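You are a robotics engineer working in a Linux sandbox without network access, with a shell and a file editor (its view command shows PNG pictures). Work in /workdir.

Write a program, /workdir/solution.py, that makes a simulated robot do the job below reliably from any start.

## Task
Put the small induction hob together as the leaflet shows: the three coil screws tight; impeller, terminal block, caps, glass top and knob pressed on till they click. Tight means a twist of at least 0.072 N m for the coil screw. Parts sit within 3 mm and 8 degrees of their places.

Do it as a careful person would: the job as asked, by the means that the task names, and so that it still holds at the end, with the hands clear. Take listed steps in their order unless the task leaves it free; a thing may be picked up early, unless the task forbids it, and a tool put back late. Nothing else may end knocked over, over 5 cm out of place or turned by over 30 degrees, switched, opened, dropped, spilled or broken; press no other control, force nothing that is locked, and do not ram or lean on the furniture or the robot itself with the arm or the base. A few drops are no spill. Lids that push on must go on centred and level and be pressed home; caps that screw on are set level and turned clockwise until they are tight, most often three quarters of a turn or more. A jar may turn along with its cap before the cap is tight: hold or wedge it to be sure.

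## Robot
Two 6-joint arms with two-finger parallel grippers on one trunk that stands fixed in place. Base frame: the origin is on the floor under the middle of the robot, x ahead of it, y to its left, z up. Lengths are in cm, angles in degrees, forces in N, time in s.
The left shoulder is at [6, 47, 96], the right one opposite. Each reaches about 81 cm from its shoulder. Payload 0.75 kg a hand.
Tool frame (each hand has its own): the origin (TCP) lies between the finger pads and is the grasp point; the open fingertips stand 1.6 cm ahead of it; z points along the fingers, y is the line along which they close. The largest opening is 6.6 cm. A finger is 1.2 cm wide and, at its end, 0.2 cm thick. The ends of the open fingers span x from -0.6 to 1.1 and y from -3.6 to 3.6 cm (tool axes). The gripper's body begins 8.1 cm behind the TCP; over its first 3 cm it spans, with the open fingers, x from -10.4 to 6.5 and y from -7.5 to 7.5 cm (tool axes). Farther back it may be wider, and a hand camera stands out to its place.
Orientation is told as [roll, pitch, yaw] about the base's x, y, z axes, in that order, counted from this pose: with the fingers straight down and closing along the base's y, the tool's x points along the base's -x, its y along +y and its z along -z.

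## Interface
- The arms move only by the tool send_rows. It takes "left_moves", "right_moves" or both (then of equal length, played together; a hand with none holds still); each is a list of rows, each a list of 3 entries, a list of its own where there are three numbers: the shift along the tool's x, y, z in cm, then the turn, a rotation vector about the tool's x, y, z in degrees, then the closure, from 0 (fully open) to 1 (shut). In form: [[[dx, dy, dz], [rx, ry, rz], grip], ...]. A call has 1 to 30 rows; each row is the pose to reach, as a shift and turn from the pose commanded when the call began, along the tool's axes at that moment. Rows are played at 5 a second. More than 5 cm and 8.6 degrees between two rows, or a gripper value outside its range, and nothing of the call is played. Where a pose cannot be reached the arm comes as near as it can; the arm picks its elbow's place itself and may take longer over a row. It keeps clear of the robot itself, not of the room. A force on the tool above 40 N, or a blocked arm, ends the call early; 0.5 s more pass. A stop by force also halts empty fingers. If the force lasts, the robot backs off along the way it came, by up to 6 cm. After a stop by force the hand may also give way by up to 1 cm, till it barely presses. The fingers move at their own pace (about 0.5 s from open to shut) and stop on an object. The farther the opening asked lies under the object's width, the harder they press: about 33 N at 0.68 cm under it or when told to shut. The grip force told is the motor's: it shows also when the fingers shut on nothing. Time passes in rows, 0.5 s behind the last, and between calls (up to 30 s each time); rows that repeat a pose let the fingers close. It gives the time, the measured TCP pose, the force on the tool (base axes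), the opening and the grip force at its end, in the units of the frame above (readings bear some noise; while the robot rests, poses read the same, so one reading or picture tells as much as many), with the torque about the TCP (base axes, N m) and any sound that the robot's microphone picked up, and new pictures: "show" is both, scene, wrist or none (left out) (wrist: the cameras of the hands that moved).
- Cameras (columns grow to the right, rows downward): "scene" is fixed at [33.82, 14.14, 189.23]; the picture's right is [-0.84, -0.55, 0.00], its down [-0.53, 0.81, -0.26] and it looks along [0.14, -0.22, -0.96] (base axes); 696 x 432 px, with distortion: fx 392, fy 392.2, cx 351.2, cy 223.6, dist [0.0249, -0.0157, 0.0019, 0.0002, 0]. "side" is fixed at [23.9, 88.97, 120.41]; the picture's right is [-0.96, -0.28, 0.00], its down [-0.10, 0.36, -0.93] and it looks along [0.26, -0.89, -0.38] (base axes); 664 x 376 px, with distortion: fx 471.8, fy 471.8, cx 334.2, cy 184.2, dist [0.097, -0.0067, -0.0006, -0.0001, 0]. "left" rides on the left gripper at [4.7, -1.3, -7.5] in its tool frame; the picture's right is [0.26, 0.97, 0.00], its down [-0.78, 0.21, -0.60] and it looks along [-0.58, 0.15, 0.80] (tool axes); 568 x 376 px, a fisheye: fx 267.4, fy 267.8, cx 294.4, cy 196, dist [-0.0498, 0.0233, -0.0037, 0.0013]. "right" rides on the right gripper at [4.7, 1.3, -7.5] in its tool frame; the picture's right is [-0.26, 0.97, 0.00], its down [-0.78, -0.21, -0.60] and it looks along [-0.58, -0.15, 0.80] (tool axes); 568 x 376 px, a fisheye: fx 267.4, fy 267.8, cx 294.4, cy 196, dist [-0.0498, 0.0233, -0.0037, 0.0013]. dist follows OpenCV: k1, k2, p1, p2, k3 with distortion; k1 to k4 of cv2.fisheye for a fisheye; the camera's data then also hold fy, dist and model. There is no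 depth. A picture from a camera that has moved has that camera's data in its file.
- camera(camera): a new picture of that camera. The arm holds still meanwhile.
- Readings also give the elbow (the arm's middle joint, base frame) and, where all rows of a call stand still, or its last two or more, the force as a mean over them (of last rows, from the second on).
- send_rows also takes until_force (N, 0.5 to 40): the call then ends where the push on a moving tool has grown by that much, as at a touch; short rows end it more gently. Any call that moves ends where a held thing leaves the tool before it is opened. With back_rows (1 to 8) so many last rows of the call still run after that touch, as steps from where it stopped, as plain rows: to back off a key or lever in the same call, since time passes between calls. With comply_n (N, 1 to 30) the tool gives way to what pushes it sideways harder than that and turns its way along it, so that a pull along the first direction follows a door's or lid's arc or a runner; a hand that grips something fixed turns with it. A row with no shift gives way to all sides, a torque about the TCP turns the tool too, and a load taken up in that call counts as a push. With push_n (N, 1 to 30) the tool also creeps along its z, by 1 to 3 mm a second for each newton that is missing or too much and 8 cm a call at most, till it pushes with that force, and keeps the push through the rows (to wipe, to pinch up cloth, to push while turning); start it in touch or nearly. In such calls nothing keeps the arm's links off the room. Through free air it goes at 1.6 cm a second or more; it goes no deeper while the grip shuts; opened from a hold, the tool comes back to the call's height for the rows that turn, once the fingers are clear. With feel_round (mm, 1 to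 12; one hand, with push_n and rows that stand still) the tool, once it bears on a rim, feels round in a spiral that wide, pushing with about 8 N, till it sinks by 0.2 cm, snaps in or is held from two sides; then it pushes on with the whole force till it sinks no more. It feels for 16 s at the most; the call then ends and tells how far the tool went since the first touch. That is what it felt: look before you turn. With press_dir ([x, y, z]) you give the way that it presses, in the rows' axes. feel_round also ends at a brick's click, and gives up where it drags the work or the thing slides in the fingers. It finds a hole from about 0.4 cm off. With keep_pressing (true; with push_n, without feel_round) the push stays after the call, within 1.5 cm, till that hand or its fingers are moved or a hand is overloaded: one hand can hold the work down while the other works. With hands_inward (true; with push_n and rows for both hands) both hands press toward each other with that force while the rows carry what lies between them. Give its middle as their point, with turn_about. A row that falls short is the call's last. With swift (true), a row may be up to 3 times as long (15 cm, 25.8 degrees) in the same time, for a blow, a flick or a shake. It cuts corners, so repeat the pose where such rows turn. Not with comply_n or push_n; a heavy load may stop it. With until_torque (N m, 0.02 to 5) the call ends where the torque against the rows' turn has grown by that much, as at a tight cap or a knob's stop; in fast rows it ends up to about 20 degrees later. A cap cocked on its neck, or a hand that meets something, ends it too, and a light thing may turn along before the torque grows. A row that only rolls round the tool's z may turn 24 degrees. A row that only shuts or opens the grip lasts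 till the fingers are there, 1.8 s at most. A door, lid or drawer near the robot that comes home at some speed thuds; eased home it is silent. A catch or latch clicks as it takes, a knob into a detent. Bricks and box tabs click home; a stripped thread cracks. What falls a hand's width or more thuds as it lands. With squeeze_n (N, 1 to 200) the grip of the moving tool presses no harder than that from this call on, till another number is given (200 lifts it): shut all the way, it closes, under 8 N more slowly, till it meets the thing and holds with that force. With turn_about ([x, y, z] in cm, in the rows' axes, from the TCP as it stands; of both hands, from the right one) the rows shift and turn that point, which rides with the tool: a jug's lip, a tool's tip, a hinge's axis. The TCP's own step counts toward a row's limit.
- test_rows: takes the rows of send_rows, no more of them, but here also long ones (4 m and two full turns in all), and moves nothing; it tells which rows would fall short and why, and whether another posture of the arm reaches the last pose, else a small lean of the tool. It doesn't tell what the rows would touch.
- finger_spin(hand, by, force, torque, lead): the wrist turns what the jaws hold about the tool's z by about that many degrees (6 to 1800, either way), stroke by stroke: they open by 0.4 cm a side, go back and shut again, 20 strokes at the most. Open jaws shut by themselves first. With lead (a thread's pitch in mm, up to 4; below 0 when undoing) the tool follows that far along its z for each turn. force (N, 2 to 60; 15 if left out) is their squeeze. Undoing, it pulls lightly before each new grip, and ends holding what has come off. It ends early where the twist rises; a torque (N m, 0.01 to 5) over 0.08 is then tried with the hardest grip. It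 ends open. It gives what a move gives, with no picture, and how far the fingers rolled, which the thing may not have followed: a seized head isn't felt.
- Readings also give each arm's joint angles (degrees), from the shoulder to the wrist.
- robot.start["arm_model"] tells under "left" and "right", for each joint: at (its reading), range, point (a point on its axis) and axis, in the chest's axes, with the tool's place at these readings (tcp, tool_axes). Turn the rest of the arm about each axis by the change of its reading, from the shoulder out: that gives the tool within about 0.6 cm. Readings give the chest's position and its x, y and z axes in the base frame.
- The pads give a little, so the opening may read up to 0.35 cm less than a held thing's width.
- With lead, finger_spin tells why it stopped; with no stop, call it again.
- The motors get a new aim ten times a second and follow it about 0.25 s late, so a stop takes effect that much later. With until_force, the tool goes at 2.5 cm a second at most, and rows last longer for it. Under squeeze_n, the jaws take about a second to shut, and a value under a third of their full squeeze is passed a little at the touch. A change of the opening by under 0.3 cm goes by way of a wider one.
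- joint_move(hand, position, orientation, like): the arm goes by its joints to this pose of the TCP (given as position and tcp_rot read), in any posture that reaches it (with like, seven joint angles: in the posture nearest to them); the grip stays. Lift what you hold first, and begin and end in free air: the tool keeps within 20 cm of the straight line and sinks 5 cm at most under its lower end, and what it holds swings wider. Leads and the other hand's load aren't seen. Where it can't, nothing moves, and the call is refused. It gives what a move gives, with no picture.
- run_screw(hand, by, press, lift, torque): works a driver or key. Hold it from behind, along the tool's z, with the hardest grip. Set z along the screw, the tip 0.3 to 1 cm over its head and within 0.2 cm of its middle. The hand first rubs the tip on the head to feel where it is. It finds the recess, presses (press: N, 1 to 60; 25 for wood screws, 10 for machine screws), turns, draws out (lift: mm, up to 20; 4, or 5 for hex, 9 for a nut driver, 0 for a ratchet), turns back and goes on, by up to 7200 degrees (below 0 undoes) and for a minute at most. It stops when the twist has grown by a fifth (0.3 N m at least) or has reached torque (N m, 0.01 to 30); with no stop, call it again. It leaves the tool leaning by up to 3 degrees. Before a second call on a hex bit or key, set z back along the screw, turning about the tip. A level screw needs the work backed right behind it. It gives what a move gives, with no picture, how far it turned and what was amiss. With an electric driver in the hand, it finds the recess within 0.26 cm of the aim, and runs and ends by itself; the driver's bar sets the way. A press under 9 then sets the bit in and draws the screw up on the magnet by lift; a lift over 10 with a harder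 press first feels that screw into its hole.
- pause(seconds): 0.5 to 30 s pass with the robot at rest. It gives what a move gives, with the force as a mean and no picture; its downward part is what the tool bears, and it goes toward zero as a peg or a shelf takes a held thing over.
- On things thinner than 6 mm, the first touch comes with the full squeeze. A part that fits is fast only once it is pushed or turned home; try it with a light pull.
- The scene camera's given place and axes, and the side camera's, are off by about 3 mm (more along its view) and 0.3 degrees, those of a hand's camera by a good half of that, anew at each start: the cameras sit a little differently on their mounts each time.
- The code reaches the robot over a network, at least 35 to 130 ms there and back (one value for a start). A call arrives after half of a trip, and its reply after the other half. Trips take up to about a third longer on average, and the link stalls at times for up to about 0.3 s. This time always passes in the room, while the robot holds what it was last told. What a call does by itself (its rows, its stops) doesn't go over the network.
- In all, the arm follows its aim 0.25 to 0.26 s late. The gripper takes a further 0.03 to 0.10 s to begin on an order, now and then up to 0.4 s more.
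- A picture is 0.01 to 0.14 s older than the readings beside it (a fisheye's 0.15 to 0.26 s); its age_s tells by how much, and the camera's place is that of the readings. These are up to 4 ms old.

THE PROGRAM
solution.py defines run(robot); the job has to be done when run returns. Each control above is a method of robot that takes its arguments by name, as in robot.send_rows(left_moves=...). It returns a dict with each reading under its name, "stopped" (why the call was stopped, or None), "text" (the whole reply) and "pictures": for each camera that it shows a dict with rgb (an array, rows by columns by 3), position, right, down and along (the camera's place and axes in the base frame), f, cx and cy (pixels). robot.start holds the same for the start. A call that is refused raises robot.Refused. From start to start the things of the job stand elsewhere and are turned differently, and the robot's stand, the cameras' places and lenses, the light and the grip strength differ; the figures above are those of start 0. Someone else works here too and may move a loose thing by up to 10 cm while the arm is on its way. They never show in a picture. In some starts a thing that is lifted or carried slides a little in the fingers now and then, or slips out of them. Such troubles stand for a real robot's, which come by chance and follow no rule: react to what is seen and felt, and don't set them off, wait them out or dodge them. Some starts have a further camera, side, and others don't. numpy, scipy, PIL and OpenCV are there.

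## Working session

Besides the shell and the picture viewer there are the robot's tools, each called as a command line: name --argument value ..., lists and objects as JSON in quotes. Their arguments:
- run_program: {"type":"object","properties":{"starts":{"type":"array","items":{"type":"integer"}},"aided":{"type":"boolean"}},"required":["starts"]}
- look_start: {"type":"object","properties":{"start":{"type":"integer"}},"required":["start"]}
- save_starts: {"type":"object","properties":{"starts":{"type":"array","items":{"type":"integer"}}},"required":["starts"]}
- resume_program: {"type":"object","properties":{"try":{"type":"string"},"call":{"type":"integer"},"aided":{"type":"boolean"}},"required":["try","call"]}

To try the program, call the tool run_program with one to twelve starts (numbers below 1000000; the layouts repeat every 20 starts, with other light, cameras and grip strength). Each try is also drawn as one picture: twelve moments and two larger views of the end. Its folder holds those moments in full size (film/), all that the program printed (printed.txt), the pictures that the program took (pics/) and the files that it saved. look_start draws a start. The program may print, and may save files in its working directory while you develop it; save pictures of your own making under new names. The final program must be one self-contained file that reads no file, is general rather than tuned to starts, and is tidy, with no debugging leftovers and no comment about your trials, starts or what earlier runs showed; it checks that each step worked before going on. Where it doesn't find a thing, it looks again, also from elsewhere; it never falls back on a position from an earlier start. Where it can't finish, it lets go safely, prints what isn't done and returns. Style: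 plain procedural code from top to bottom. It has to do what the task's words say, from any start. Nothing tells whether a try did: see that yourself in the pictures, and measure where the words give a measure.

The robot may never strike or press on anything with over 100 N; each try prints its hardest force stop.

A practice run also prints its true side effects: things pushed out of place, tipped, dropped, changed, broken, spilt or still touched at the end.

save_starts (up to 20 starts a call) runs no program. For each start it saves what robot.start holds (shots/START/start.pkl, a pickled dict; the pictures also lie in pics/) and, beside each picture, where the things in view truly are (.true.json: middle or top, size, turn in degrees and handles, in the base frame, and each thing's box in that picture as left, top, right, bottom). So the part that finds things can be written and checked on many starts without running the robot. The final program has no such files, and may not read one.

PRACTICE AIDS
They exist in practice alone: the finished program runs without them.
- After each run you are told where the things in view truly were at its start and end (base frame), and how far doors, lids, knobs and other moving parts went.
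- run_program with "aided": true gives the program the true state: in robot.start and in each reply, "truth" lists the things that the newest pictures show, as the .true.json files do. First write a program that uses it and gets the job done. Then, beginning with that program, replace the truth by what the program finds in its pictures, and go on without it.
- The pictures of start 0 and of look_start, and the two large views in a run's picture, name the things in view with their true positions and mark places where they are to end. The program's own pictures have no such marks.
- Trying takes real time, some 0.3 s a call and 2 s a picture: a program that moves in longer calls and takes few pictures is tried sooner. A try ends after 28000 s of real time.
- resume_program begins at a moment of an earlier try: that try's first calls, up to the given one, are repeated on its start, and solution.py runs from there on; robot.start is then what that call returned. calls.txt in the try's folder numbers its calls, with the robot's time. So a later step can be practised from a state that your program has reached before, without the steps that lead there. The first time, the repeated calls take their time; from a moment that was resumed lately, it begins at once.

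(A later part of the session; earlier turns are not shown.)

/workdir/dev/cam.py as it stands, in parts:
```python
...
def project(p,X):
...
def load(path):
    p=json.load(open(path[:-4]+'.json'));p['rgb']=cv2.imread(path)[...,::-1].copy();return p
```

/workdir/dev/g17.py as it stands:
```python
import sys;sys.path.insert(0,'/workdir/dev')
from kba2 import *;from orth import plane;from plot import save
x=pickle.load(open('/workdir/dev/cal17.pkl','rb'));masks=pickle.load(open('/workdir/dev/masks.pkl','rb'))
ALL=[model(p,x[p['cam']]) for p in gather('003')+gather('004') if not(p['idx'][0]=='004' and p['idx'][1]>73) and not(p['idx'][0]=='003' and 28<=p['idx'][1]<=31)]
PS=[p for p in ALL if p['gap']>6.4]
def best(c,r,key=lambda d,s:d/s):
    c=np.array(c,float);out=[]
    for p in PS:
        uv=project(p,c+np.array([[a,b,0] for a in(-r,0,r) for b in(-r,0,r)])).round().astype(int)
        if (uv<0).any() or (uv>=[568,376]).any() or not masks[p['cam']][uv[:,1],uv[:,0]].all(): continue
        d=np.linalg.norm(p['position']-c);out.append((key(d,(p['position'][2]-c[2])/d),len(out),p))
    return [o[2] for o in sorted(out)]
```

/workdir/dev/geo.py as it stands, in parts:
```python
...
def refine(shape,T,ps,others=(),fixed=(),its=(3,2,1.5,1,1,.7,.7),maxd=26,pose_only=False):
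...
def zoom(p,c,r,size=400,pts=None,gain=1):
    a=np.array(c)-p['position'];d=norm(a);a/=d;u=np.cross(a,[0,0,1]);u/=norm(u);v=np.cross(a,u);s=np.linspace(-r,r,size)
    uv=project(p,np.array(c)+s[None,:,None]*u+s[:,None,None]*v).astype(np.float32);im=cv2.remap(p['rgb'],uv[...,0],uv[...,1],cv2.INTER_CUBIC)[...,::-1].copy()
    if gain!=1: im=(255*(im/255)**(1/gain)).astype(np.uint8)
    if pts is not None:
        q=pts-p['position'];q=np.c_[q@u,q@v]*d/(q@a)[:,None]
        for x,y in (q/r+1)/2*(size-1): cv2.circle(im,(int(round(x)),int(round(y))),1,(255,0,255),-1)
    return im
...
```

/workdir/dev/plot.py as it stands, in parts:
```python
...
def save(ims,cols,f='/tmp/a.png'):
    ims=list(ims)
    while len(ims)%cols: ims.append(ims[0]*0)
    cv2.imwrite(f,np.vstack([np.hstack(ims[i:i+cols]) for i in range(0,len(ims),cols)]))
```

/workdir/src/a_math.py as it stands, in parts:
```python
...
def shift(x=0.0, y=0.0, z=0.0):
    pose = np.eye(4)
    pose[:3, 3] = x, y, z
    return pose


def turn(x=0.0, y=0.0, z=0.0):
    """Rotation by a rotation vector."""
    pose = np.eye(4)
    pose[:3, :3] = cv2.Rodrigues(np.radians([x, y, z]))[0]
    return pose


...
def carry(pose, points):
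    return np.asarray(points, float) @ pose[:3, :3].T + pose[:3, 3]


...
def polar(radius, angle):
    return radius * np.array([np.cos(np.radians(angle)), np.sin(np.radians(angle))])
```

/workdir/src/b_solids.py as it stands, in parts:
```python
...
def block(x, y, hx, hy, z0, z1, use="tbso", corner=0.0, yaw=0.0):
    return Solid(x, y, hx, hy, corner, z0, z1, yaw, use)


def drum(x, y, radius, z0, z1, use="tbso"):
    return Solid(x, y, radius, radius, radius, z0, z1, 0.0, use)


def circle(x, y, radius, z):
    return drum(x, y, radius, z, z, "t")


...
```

View /tmp/a.png

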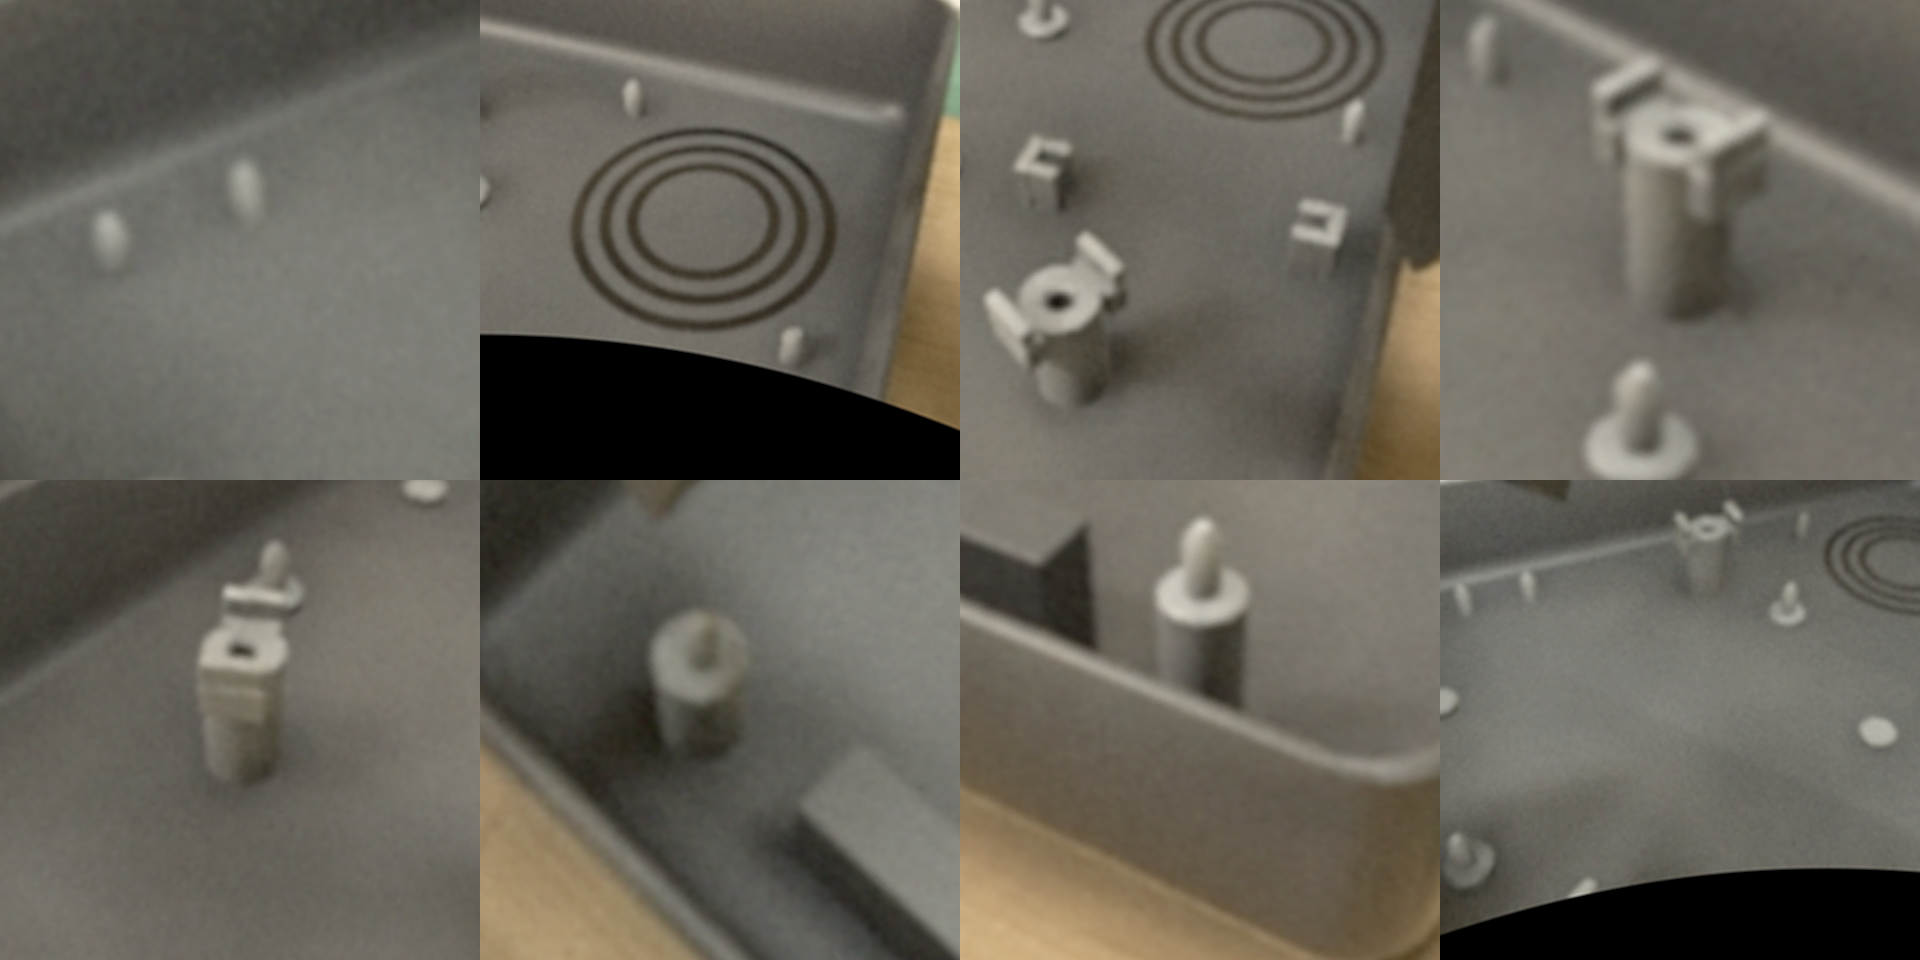

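```bash
cd /workdir && cat > /tmp/b.py <<'E'
import sys;sys.path.insert(0,'/workdir/dev')
from g17 import *;from geo import *
for p in PS: p['free']=masks[p['cam']]
T=shift(58.85,-1.25,75.2)@turn(z=.24)
# plane sweep: mean of normalised ortho views at several heights
def sweep(c,r,zs,res=.025,n=10):
    b=best(carry(T,[*c,2]),min(r,2),lambda d,s:d/s**.5)[:n]
    s=np.arange(r,-r,-res);out=[]
    for z in zs:
        G=carry(T,np.stack(np.broadcast_arrays(c[0]+s[:,None],c[1]+s[None],z),-1));acc=[]
        for p in b:
            uv=project(p,G).astype(np.float32);im=np.log(cv2.remap(p['rgb'].astype(np.float32).mean(2),uv[...,0],uv[...,1],cv2.INTER_CUBIC).clip(0)+20);acc.append(im-np.median(im))
        im=cv2.cvtColor((100+np.median(acc,0)*200).clip(0,255).astype(np.uint8),cv2.COLOR_GRAY2BGR);im=cv2.resize(im,(200,200));cv2.putText(im,f'{z:.1f}',(2,14),0,.5,(0,255,255));cv2.drawMarker(im,(100,100),(0,0,255),0,8);out.append(im)
    return out
ims=[]
ims+=sweep((8.6,-8),4,np.arange(.1,1.8,.2))
ims+=sweep((11.4,6.6),2,np.arange(.5,2.2,.2))
ims+=sweep((2.2,-5),1.5,np.arange(1,2.7,.2))
ims+=sweep((10.2,0),1.5,np.arange(2.3,4,.2))
ims+=sweep((7.5,-2.3),1.5,np.arange(.5,2.2,.2))
ims+=sweep((-12,-7.7),1.5,np.arange(2,3.7,.2))
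save(ims,9)
E
python /tmp/b.py
```

```text
(no output)
```

View /tmp/a.png

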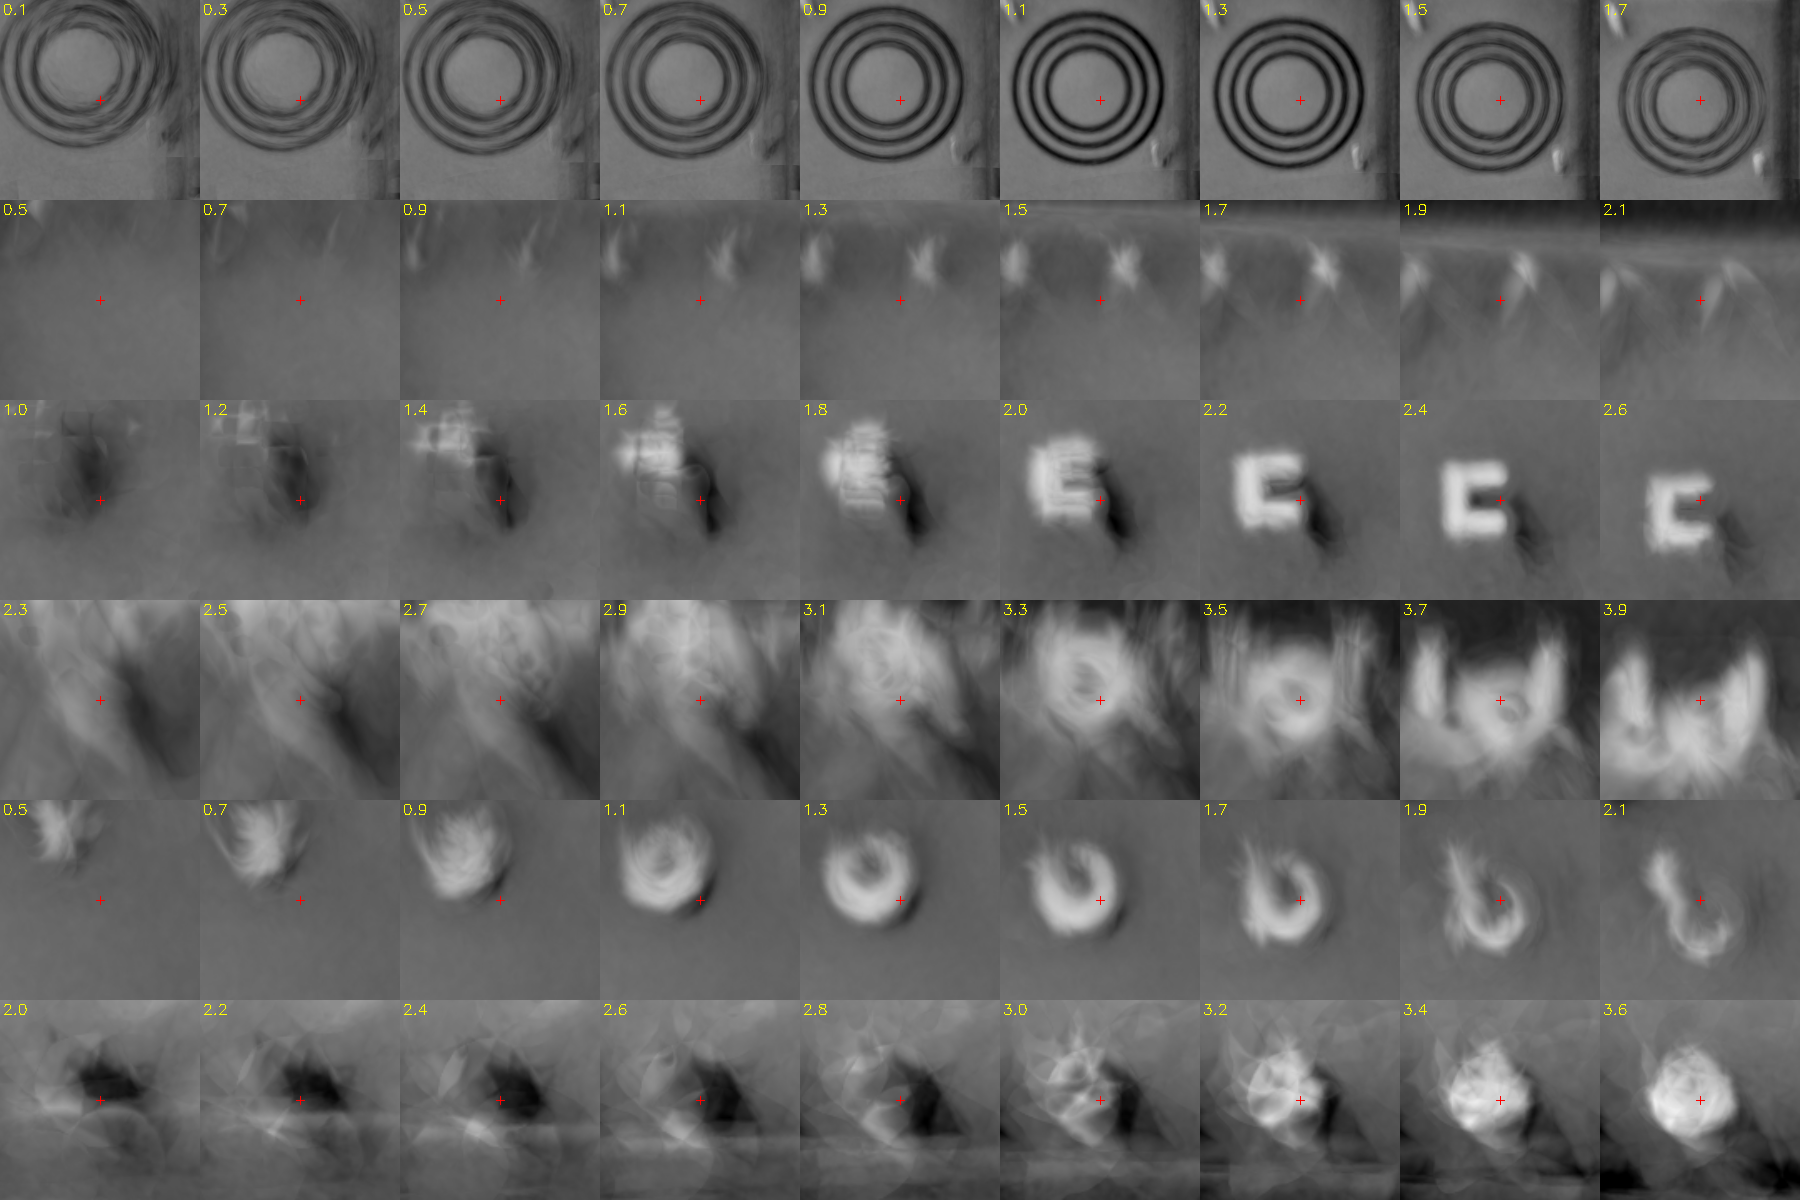

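```bash
cd /workdir && cat > /tmp/b.py <<'E'
import sys;sys.path.insert(0,'/workdir/dev')
from g17 import *;from geo import *
for p in PS: p['free']=masks[p['cam']]
T=shift(58.85,-1.25,75.2)@turn(z=.24)
ims=[]
for run in('003','004'):
  for z in (1.2,3.5,4.4):
    sx=np.arange(16,-16,-.05);sy=np.arange(14,-14,-.05)
    G=carry(T,np.stack(np.broadcast_arrays(sx[:,None],sy[None],z),-1));acc=0;W=1e-9
    for p in PS:
        if p['idx'][0]!=run: continue
        uv=project(p,G).astype(np.float32);im=cv2.remap(p['rgb'].astype(np.float32),uv[...,0],uv[...,1],cv2.INTER_CUBIC)
        w=cv2.remap(masks[p['cam']].astype(np.float32),uv[...,0],uv[...,1],cv2.INTER_LINEAR)*(20/norm(G-p['position'],axis=-1))**6
        acc=acc+im*w[...,None];W=W+w
    im=(255*((acc/W[...,None]).clip(0,255)/255)**.8).astype(np.uint8)[...,::-1].copy()
    for x in range(-15,16):
        for y in range(-13,14): cv2.circle(im,(int((14-y)*20),int((16-x)*20)),2 if x%5==0 and y%5==0 else 0,(0,255,255),-1)
    ims.append(im)
save(ims,3)
E
python /tmp/b.py
```

```text
(no output)
```

View /tmp/a.png

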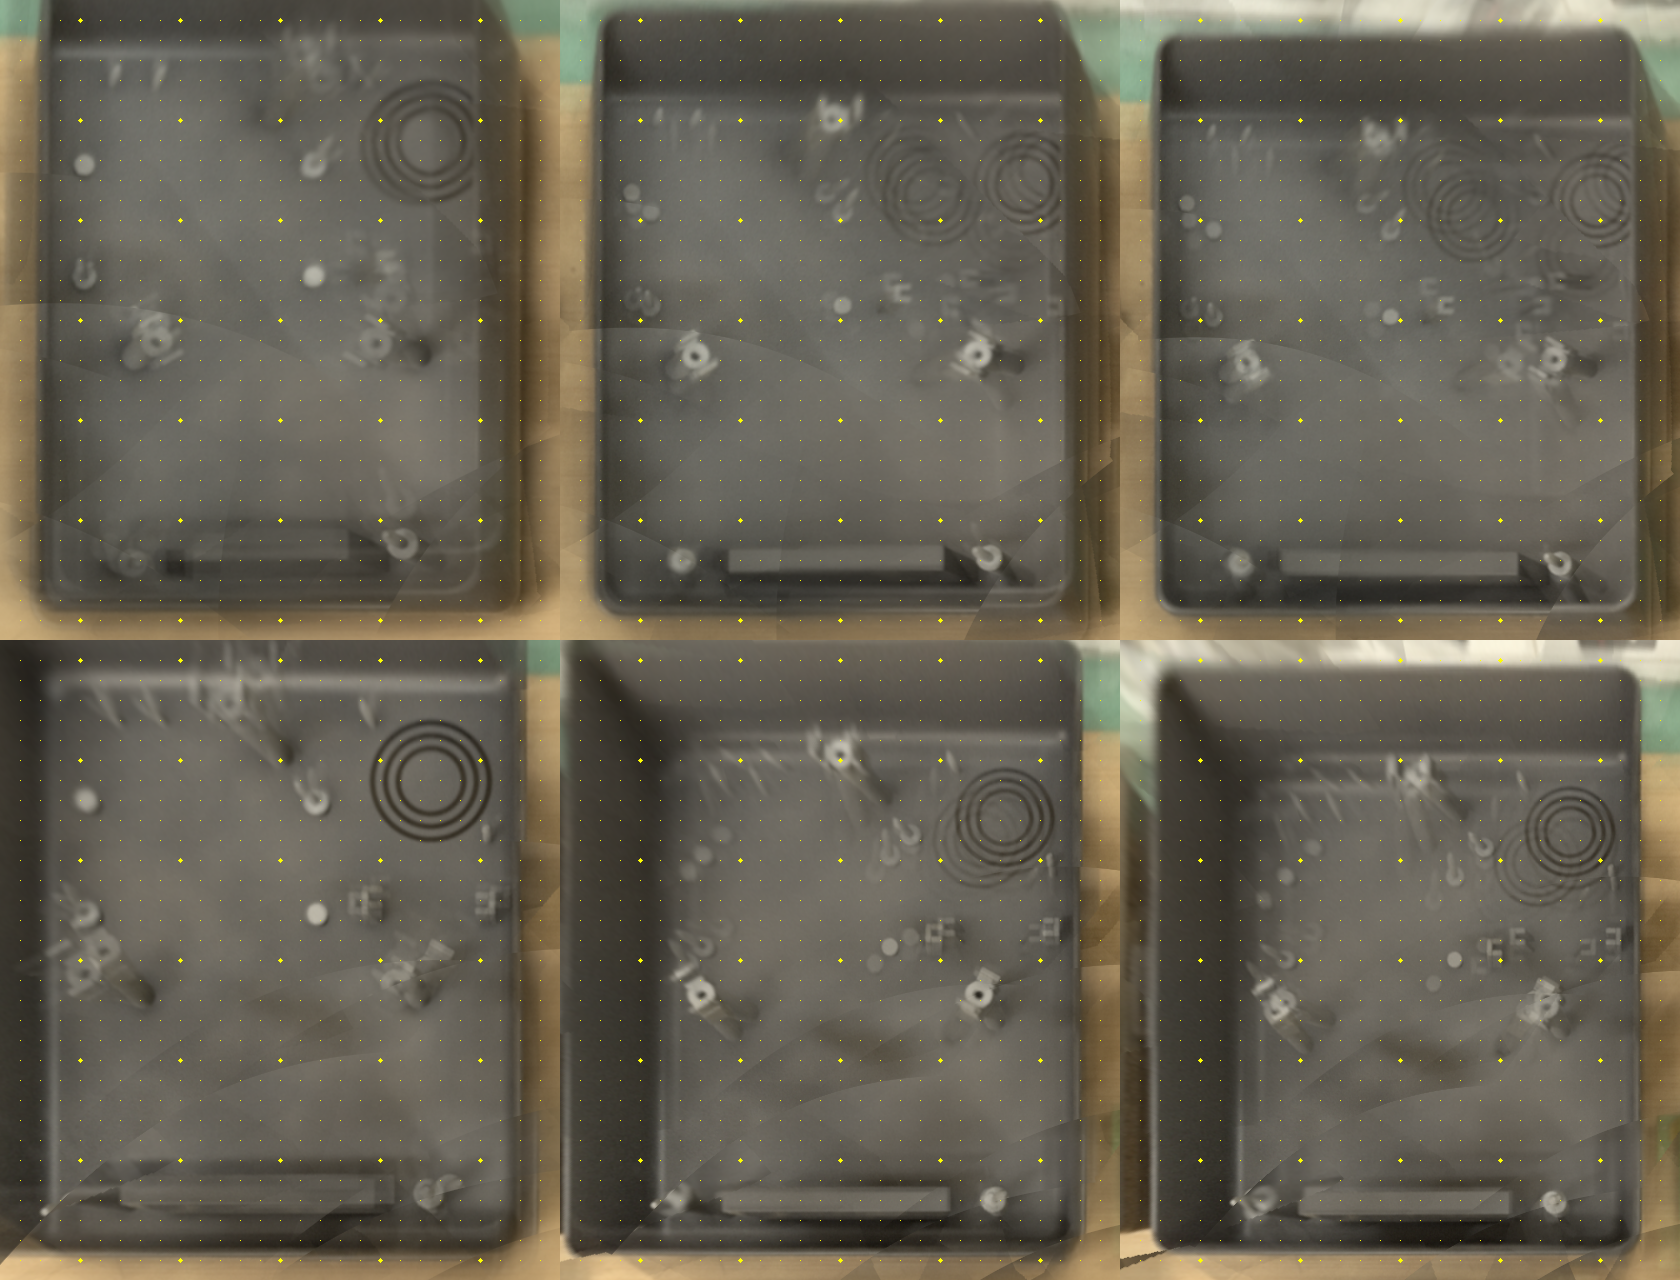

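```bash
cd /workdir && cat > /tmp/b.py <<'E'
import sys;sys.path.insert(0,'/workdir/dev')
from g17 import *;from geo import *
for p in PS: p['free']=masks[p['cam']]
F=1.15;W=4.6
sh0=[block(0,0,14.5,12,.6,W,'tb',corner=1.2),block(0,0,14.2,11.7,W,W,'t',corner=.9)]
sh0+=[circle(9,-7.5,r,F) for r in(1.5,1.75,2.15,2.4,2.8,3.05)]
sh0+=[drum(*(polar(8,a)+(2.3,0)),.65,F,3.45,'tso') for a in(0,120,240)]+[circle(*(polar(8,a)+(2.3,0)),.2,3.45) for a in(0,120,240)]
sh0+=[circle(5.2+a,4+b,.5,1.4) for a in(-2.8,2.8) for b in(-5.7,5.7)]
sh0+=[drum(-12,y,.6,F,3.55,'tso') for y in(-7.7,7.7)]+[block(-12,0,.6,5.6,F,3.5,'tso')]
sh0+=[drum(x,y,.2,z,z+.6,'so') for x,y,z in[(12.1,8.3,F),(12.1,6.1,F),(12,-4.5,F),(6,-10.5,F),(8,-1.7,1.4),(2.4,9.7,1.4),(-12,7.7,3.55),(-12,-7.7,3.55)]]
sh0+=[block(2.2,y,.52,.45,F,2.35,'to') for y in(-4.6,-10.4)]
sh0+=[block(s*14.35,0,.15,11.5,.5,W,'o') for s in(-1,1)]+[block(0,s*11.85,14,.15,.5,W,'o') for s in(-1,1)]
ims=[]
for ps,y in(([p for p in PS if p['idx'][0]=='004'],0),([p for p in PS if p['idx'][0]=='003' and p['idx'][1]>31],.15)):
    sh,T=refine(sh0,shift(58.85,-1.25+y,75.2)@turn(z=.24),ps,maxd=35,pose_only=True)
    sh,T=refine(sh0,T,ps,maxd=35)
    ps.sort(key=lambda p:-len(vis(p,sh,T)[0])*(norm(p['position']-T[:3,3])<25))
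    for p in ps[:6:3]:
        im=cv2.resize(p['rgb'][...,::-1],None,fx=1.7,fy=1.7,interpolation=cv2.INTER_CUBIC)
        for u in vis(p,sh,T)[1]: cv2.circle(im,tuple(((u+.5)*1.7-.5).round().astype(int)),0,(255,0,255),-1)
        ims.append(im[::-1,::-1])
save(ims,2)
E
python /tmp/b.py
```

```text
pose [58.87 -1.24 75.2 ] 0.15
pose [58.65 -1.4  75.2 ] 0.2
  0 xy 0.00 0.00 h 14.26 11.81 z 0.96 4.71 t0.71 b0.78
  1 xy 0.00 0.00 h 14.26 11.81 z 4.70 4.70 t0.73
  2 xy 9.24 -7.35 h 1.51 1.51 z 1.12 1.12 t0.77
  3 xy 9.19 -7.37 h 1.78 1.78 z 1.18 1.18 t0.88
  4 xy 9.18 -7.37 h 2.13 2.13 z 1.19 1.19 t0.89
  5 xy 9.20 -7.37 h 2.41 2.41 z 1.18 1.18 t0.88
  6 xy 9.17 -7.37 h 2.78 2.78 z 1.20 1.20 t0.88
  7 xy 8.88 -7.32 h 2.84 2.84 z 1.45 1.45 t0.60
  8 xy 10.41 0.10 h 0.67 0.67 z 1.15 3.63 t0.62 s0.62
  9 xy -1.49 7.13 h 0.68 0.68 z 1.15 3.58 t0.59 s0.47
  10 xy -1.51 -6.79 h 0.67 0.67 z 1.15 3.57 t0.62 s0.32
  11 xy 10.38 0.02 h 0.21 0.21 z 3.57 3.57 
  12 xy -1.61 6.89 h 0.20 0.20 z 3.50 3.50 
  13 xy -1.62 -6.94 h 0.14 0.14 z 3.45 3.45 
  14 xy 2.36 -1.75 h 0.51 0.51 z 1.44 1.44 t0.91
  15 xy 2.38 9.64 h 0.61 0.61 z 1.41 1.41 t0.72
  16 xy 7.95 -1.76 h 0.62 0.62 z 1.42 1.42 t0.79
  17 xy 7.98 9.63 h 0.52 0.52 z 1.41 1.41 t0.90
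  18 xy -11.84 -7.53 h 0.61 0.61 z 1.15 3.93 t0.76 s0.54
  19 xy -11.82 7.93 h 0.60 0.60 z 1.15 3.84 t0.69 s0.46
  20 xy -11.84 0.16 h 0.61 5.47 z 1.15 3.92 t0.73 s0.60
  21 xy 12.04 8.30 h 0.18 0.18 z 1.15 1.75 s0.83
  22 xy 12.05 5.90 h 0.03 0.03 z 1.15 1.75 s0.83
  23 xy 11.97 -4.40 h 0.18 0.18 z 1.15 1.75 s0.87
  24 xy 6.22 -10.33 h 0.03 0.03 z 1.15 1.75 s0.77
  25 xy 7.73 -1.82 h 0.03 0.03 z 1.40 2.00 s0.40
  26 xy 2.37 9.65 h 0.13 0.13 z 1.40 2.00 s0.28
  27 xy -12.07 7.92 h 0.42 0.42 z 3.55 4.15 s0.58
  28 xy -11.81 -7.58 h 0.20 0.20 z 3.55 4.15 s0.57
  29 xy 2.47 -4.47 h 0.53 0.48 z 1.15 2.36 t0.69
  30 xy 2.48 -10.26 h 0.52 0.47 z 1.15 2.35 t0.68
pose [58.85 -1.06 75.2 ] 0.36
pose [58.6 -1.1 75.2] 0.41
  0 xy 0.00 0.00 h 14.12 11.88 z 0.85 4.60 t0.53 b0.40
  1 xy 0.00 0.00 h 14.10 11.85 z 4.61 4.61 t0.54
  2 xy 9.14 -7.37 h 1.43 1.43 z 1.06 1.06 t0.69
  3 xy 9.38 -7.41 h 1.59 1.59 z 1.02 1.02 t0.60
  4 xy 9.20 -7.37 h 2.16 2.16 z 1.34 1.34 t0.50
  5 xy 9.22 -7.48 h 2.51 2.51 z 1.29 1.29 t0.54
  6 xy 9.26 -7.52 h 2.91 2.91 z 1.07 1.07 t0.63
  7 xy 9.32 -7.54 h 2.97 2.97 z 1.04 1.04 t0.66
  8 xy 10.65 -0.04 h 0.71 0.71 z 1.15 3.30 t0.55 s0.24
  9 xy -1.45 7.03 h 0.69 0.69 z 1.15 3.49 t0.55 s0.32
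  10 xy -1.38 -6.98 h 0.69 0.69 z 1.15 3.43 t0.54 s0.40
  11 xy 10.12 0.25 h 0.32 0.32 z 3.94 3.94 t0.34
  12 xy -1.58 7.10 h 0.18 0.18 z 3.54 3.54 t0.52
  13 xy -1.27 -6.71 h 0.48 0.48 z 3.46 3.46 t0.39
  14 xy 2.37 -1.76 h 0.52 0.52 z 1.31 1.31 t0.74
  15 xy 2.54 9.65 h 0.55 0.55 z 1.18 1.18 t0.43
  16 xy 7.94 -1.77 h 0.62 0.62 z 1.28 1.28 t0.71
  17 xy 7.99 9.63 h 0.50 0.50 z 1.32 1.32 t0.83
  18 xy -11.75 -7.68 h 0.63 0.63 z 1.15 3.78 t0.66 s0.40
  19 xy -11.76 7.85 h 0.62 0.62 z 1.15 3.84 t0.64 s0.46
  20 xy -11.78 0.04 h 0.60 5.55 z 1.15 3.86 t0.62 s0.49
  21 xy 12.16 8.44 h 0.03 0.03 z 1.15 1.75 s0.69
  22 xy 12.11 6.04 h 0.21 0.21 z 1.15 1.75 s0.68
  23 xy 12.24 -4.45 h 0.03 0.03 z 1.15 1.75 s0.64
  24 xy 6.38 -10.65 h 0.03 0.03 z 1.15 1.75 s0.57
  25 xy 8.20 -1.91 h 0.14 0.14 z 1.40 2.00 s0.29
  26 xy 2.43 9.64 h 0.23 0.23 z 1.40 2.00 s0.51
  27 xy -11.91 7.64 h 0.40 0.40 z 3.55 4.15 s0.41
  28 xy -11.95 -7.65 h 0.44 0.44 z 3.55 4.15 s0.53
  29 xy 2.52 -4.55 h 0.57 0.51 z 1.15 2.13 t0.57
  30 xy 2.49 -10.47 h 0.58 0.50 z 1.15 2.13 t0.49
```

View /tmp/a.png

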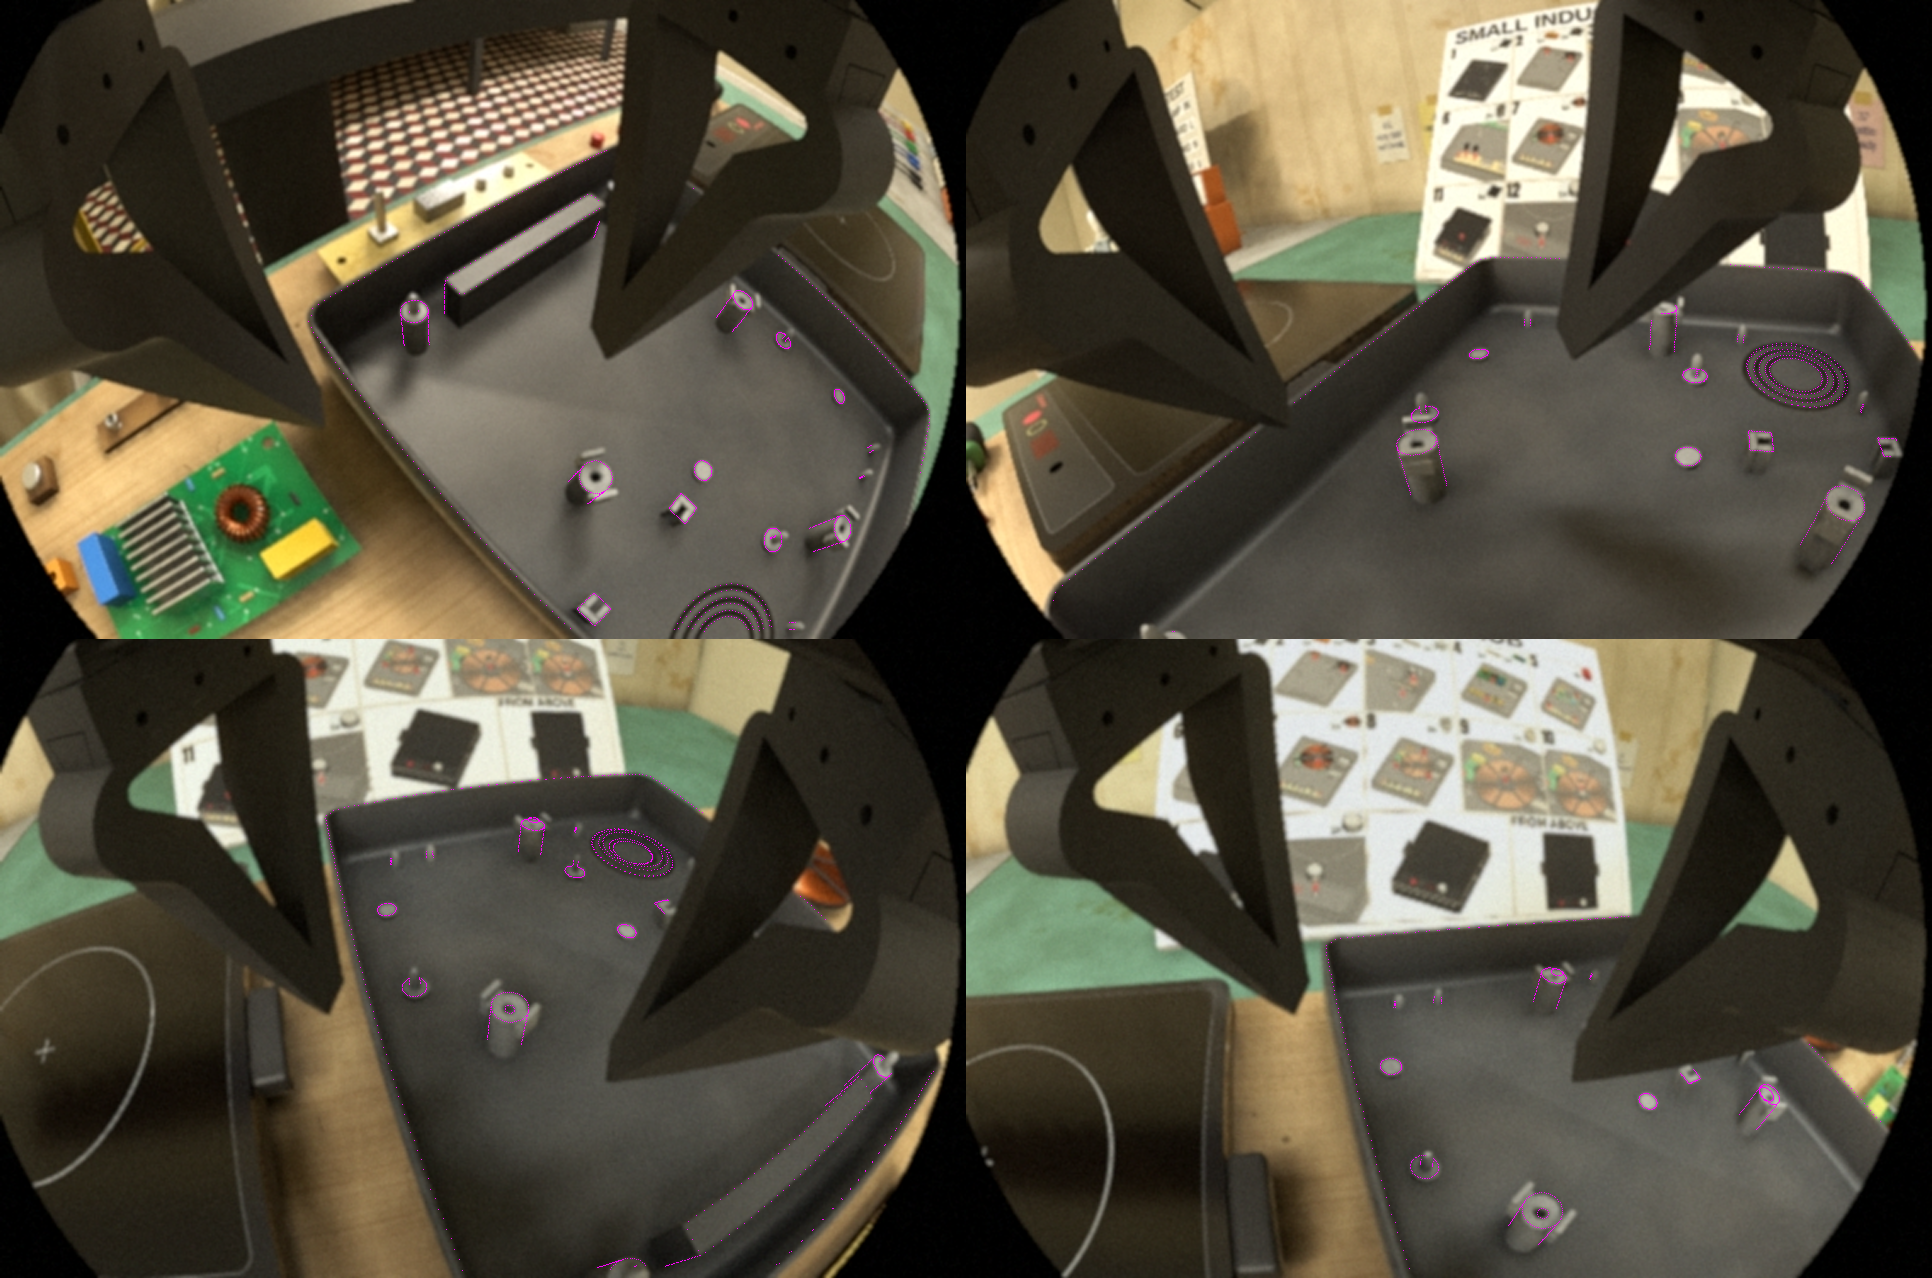

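```bash
cd /workdir
cat dev/e4.py dev/e5.py; python - <<'E'
import pickle,numpy as np
s=pickle.load(open('shots/0/start.pkl','rb'))
for j in s['arm_model']['right']['joints']: print(j)
print(pickle.load(open('dev/cal17.pkl','rb')))
print(s['text'])
E
```

```text
def run(robot):
    begin(robot);t0=time.time()
    try:
        S['v']=0
        for h,y in (('left',35),('right',-35)):
            p=[38,y,98];sync(h,p,tool(h,p,0))
        for h,y in (('left',40),('right',-40)):
            for x in (40,52,61,65):
                p=[x,y,86];go(h,p,tool(h,p,0),tag='far');q0=ik(h,*CMD[h]);a=0
                for b,n in [(2,6),(2,2),(2.2,1),(2.4,1),(-2,12),(-2,2),(-2,10),(-2.2,1),(-2.4,1),(1,1),(1,2),(1,10),(-2,1),(-2,2)]:
                    play(h,[fk(h,q0+(a+(b-a)*(i+1)/n)*np.array([1,1,-1,.6,1,1])) for i in range(n)],tag=f'{x} {b} {n}');a=b
        print(time.time()-t0,len(LOG))
    finally: finish()
def run(robot):
    begin(robot);t0=time.time()
    try:
        S['v']=0;h='right'
        p=[52,-30,92];sync(h,p,tool(h,p,0));go(h,[56,-30,86])
        q0=ik(h,*CMD[h]);a=0
        for b,n in [(2,10)]+[(2,1)]*8+[(2+.04*i,1) for i in range(1,31)]+[(3.2+.2*i,5) for i in range(1,11)]+[(5.2-.1*i,1) for i in range(1,36)]:
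            play(h,[fk(h,q0+(a+(b-a)*(i+1)/n)*np.array([1,1,-1,1,1,1])) for i in range(n)],tag=f'{b} {n}');a=b
    finally: finish()Traceback (most recent call last):
  File "<stdin>", line 3, in <module>
KeyError: 'joints'
```

```bash
cd /workdir && cat > /tmp/b.py <<'E'
import sys;sys.path.insert(0,'/workdir/dev')
from g17 import *;from geo import *
ims=[]
for c,r,s0 in [((59,14.8,77),4,.8),((59,14.8,77),4,.3),((59,40.5,77),4,.8),((59,40.5,77),4,.3),((46,-12,76),4,.1),((72,-12,76),4,.1),((39.8,-1.5,76),9,.1),((49.8,-23.5,76),8,.1),((64.3,-25.5,76),9,.1),((36.3,-20,75),5,.1),((47,27,77),10,.9),((40,38,76),6,.8)]:
    b=best(c,min(r,2),lambda d,s:d*(1+6*abs(s-s0)))
    ims+=[zoom(b[0],c,r,480,gain=1.4)]
    print(b[0]['idx'],b[0]['position'].round(1))
save(ims,4)
E
python /tmp/b.py
```

```text
('003', 63) [42.8 12.  93.7]
('003', 7) [ 33.7 -20.2  90.7]
('003', 54) [50.7 39.5 92.8]
('004', 26) [ 51.8 -17.4  94.8]
('003', 7) [ 33.7 -20.2  90.7]
('004', 18) [52.7 -6.3 88.3]
('003', 37) [ 35.8 -15.6  89.7]
('003', 8) [ 33.3 -26.5  90. ]
('004', 15) [ 50.2 -12.9  89.7]
('003', 7) [ 33.7 -20.2  90.7]
('003', 46) [ 43.2  14.  102.7]
('003', 51) [32.3 26.8 90.4]
```

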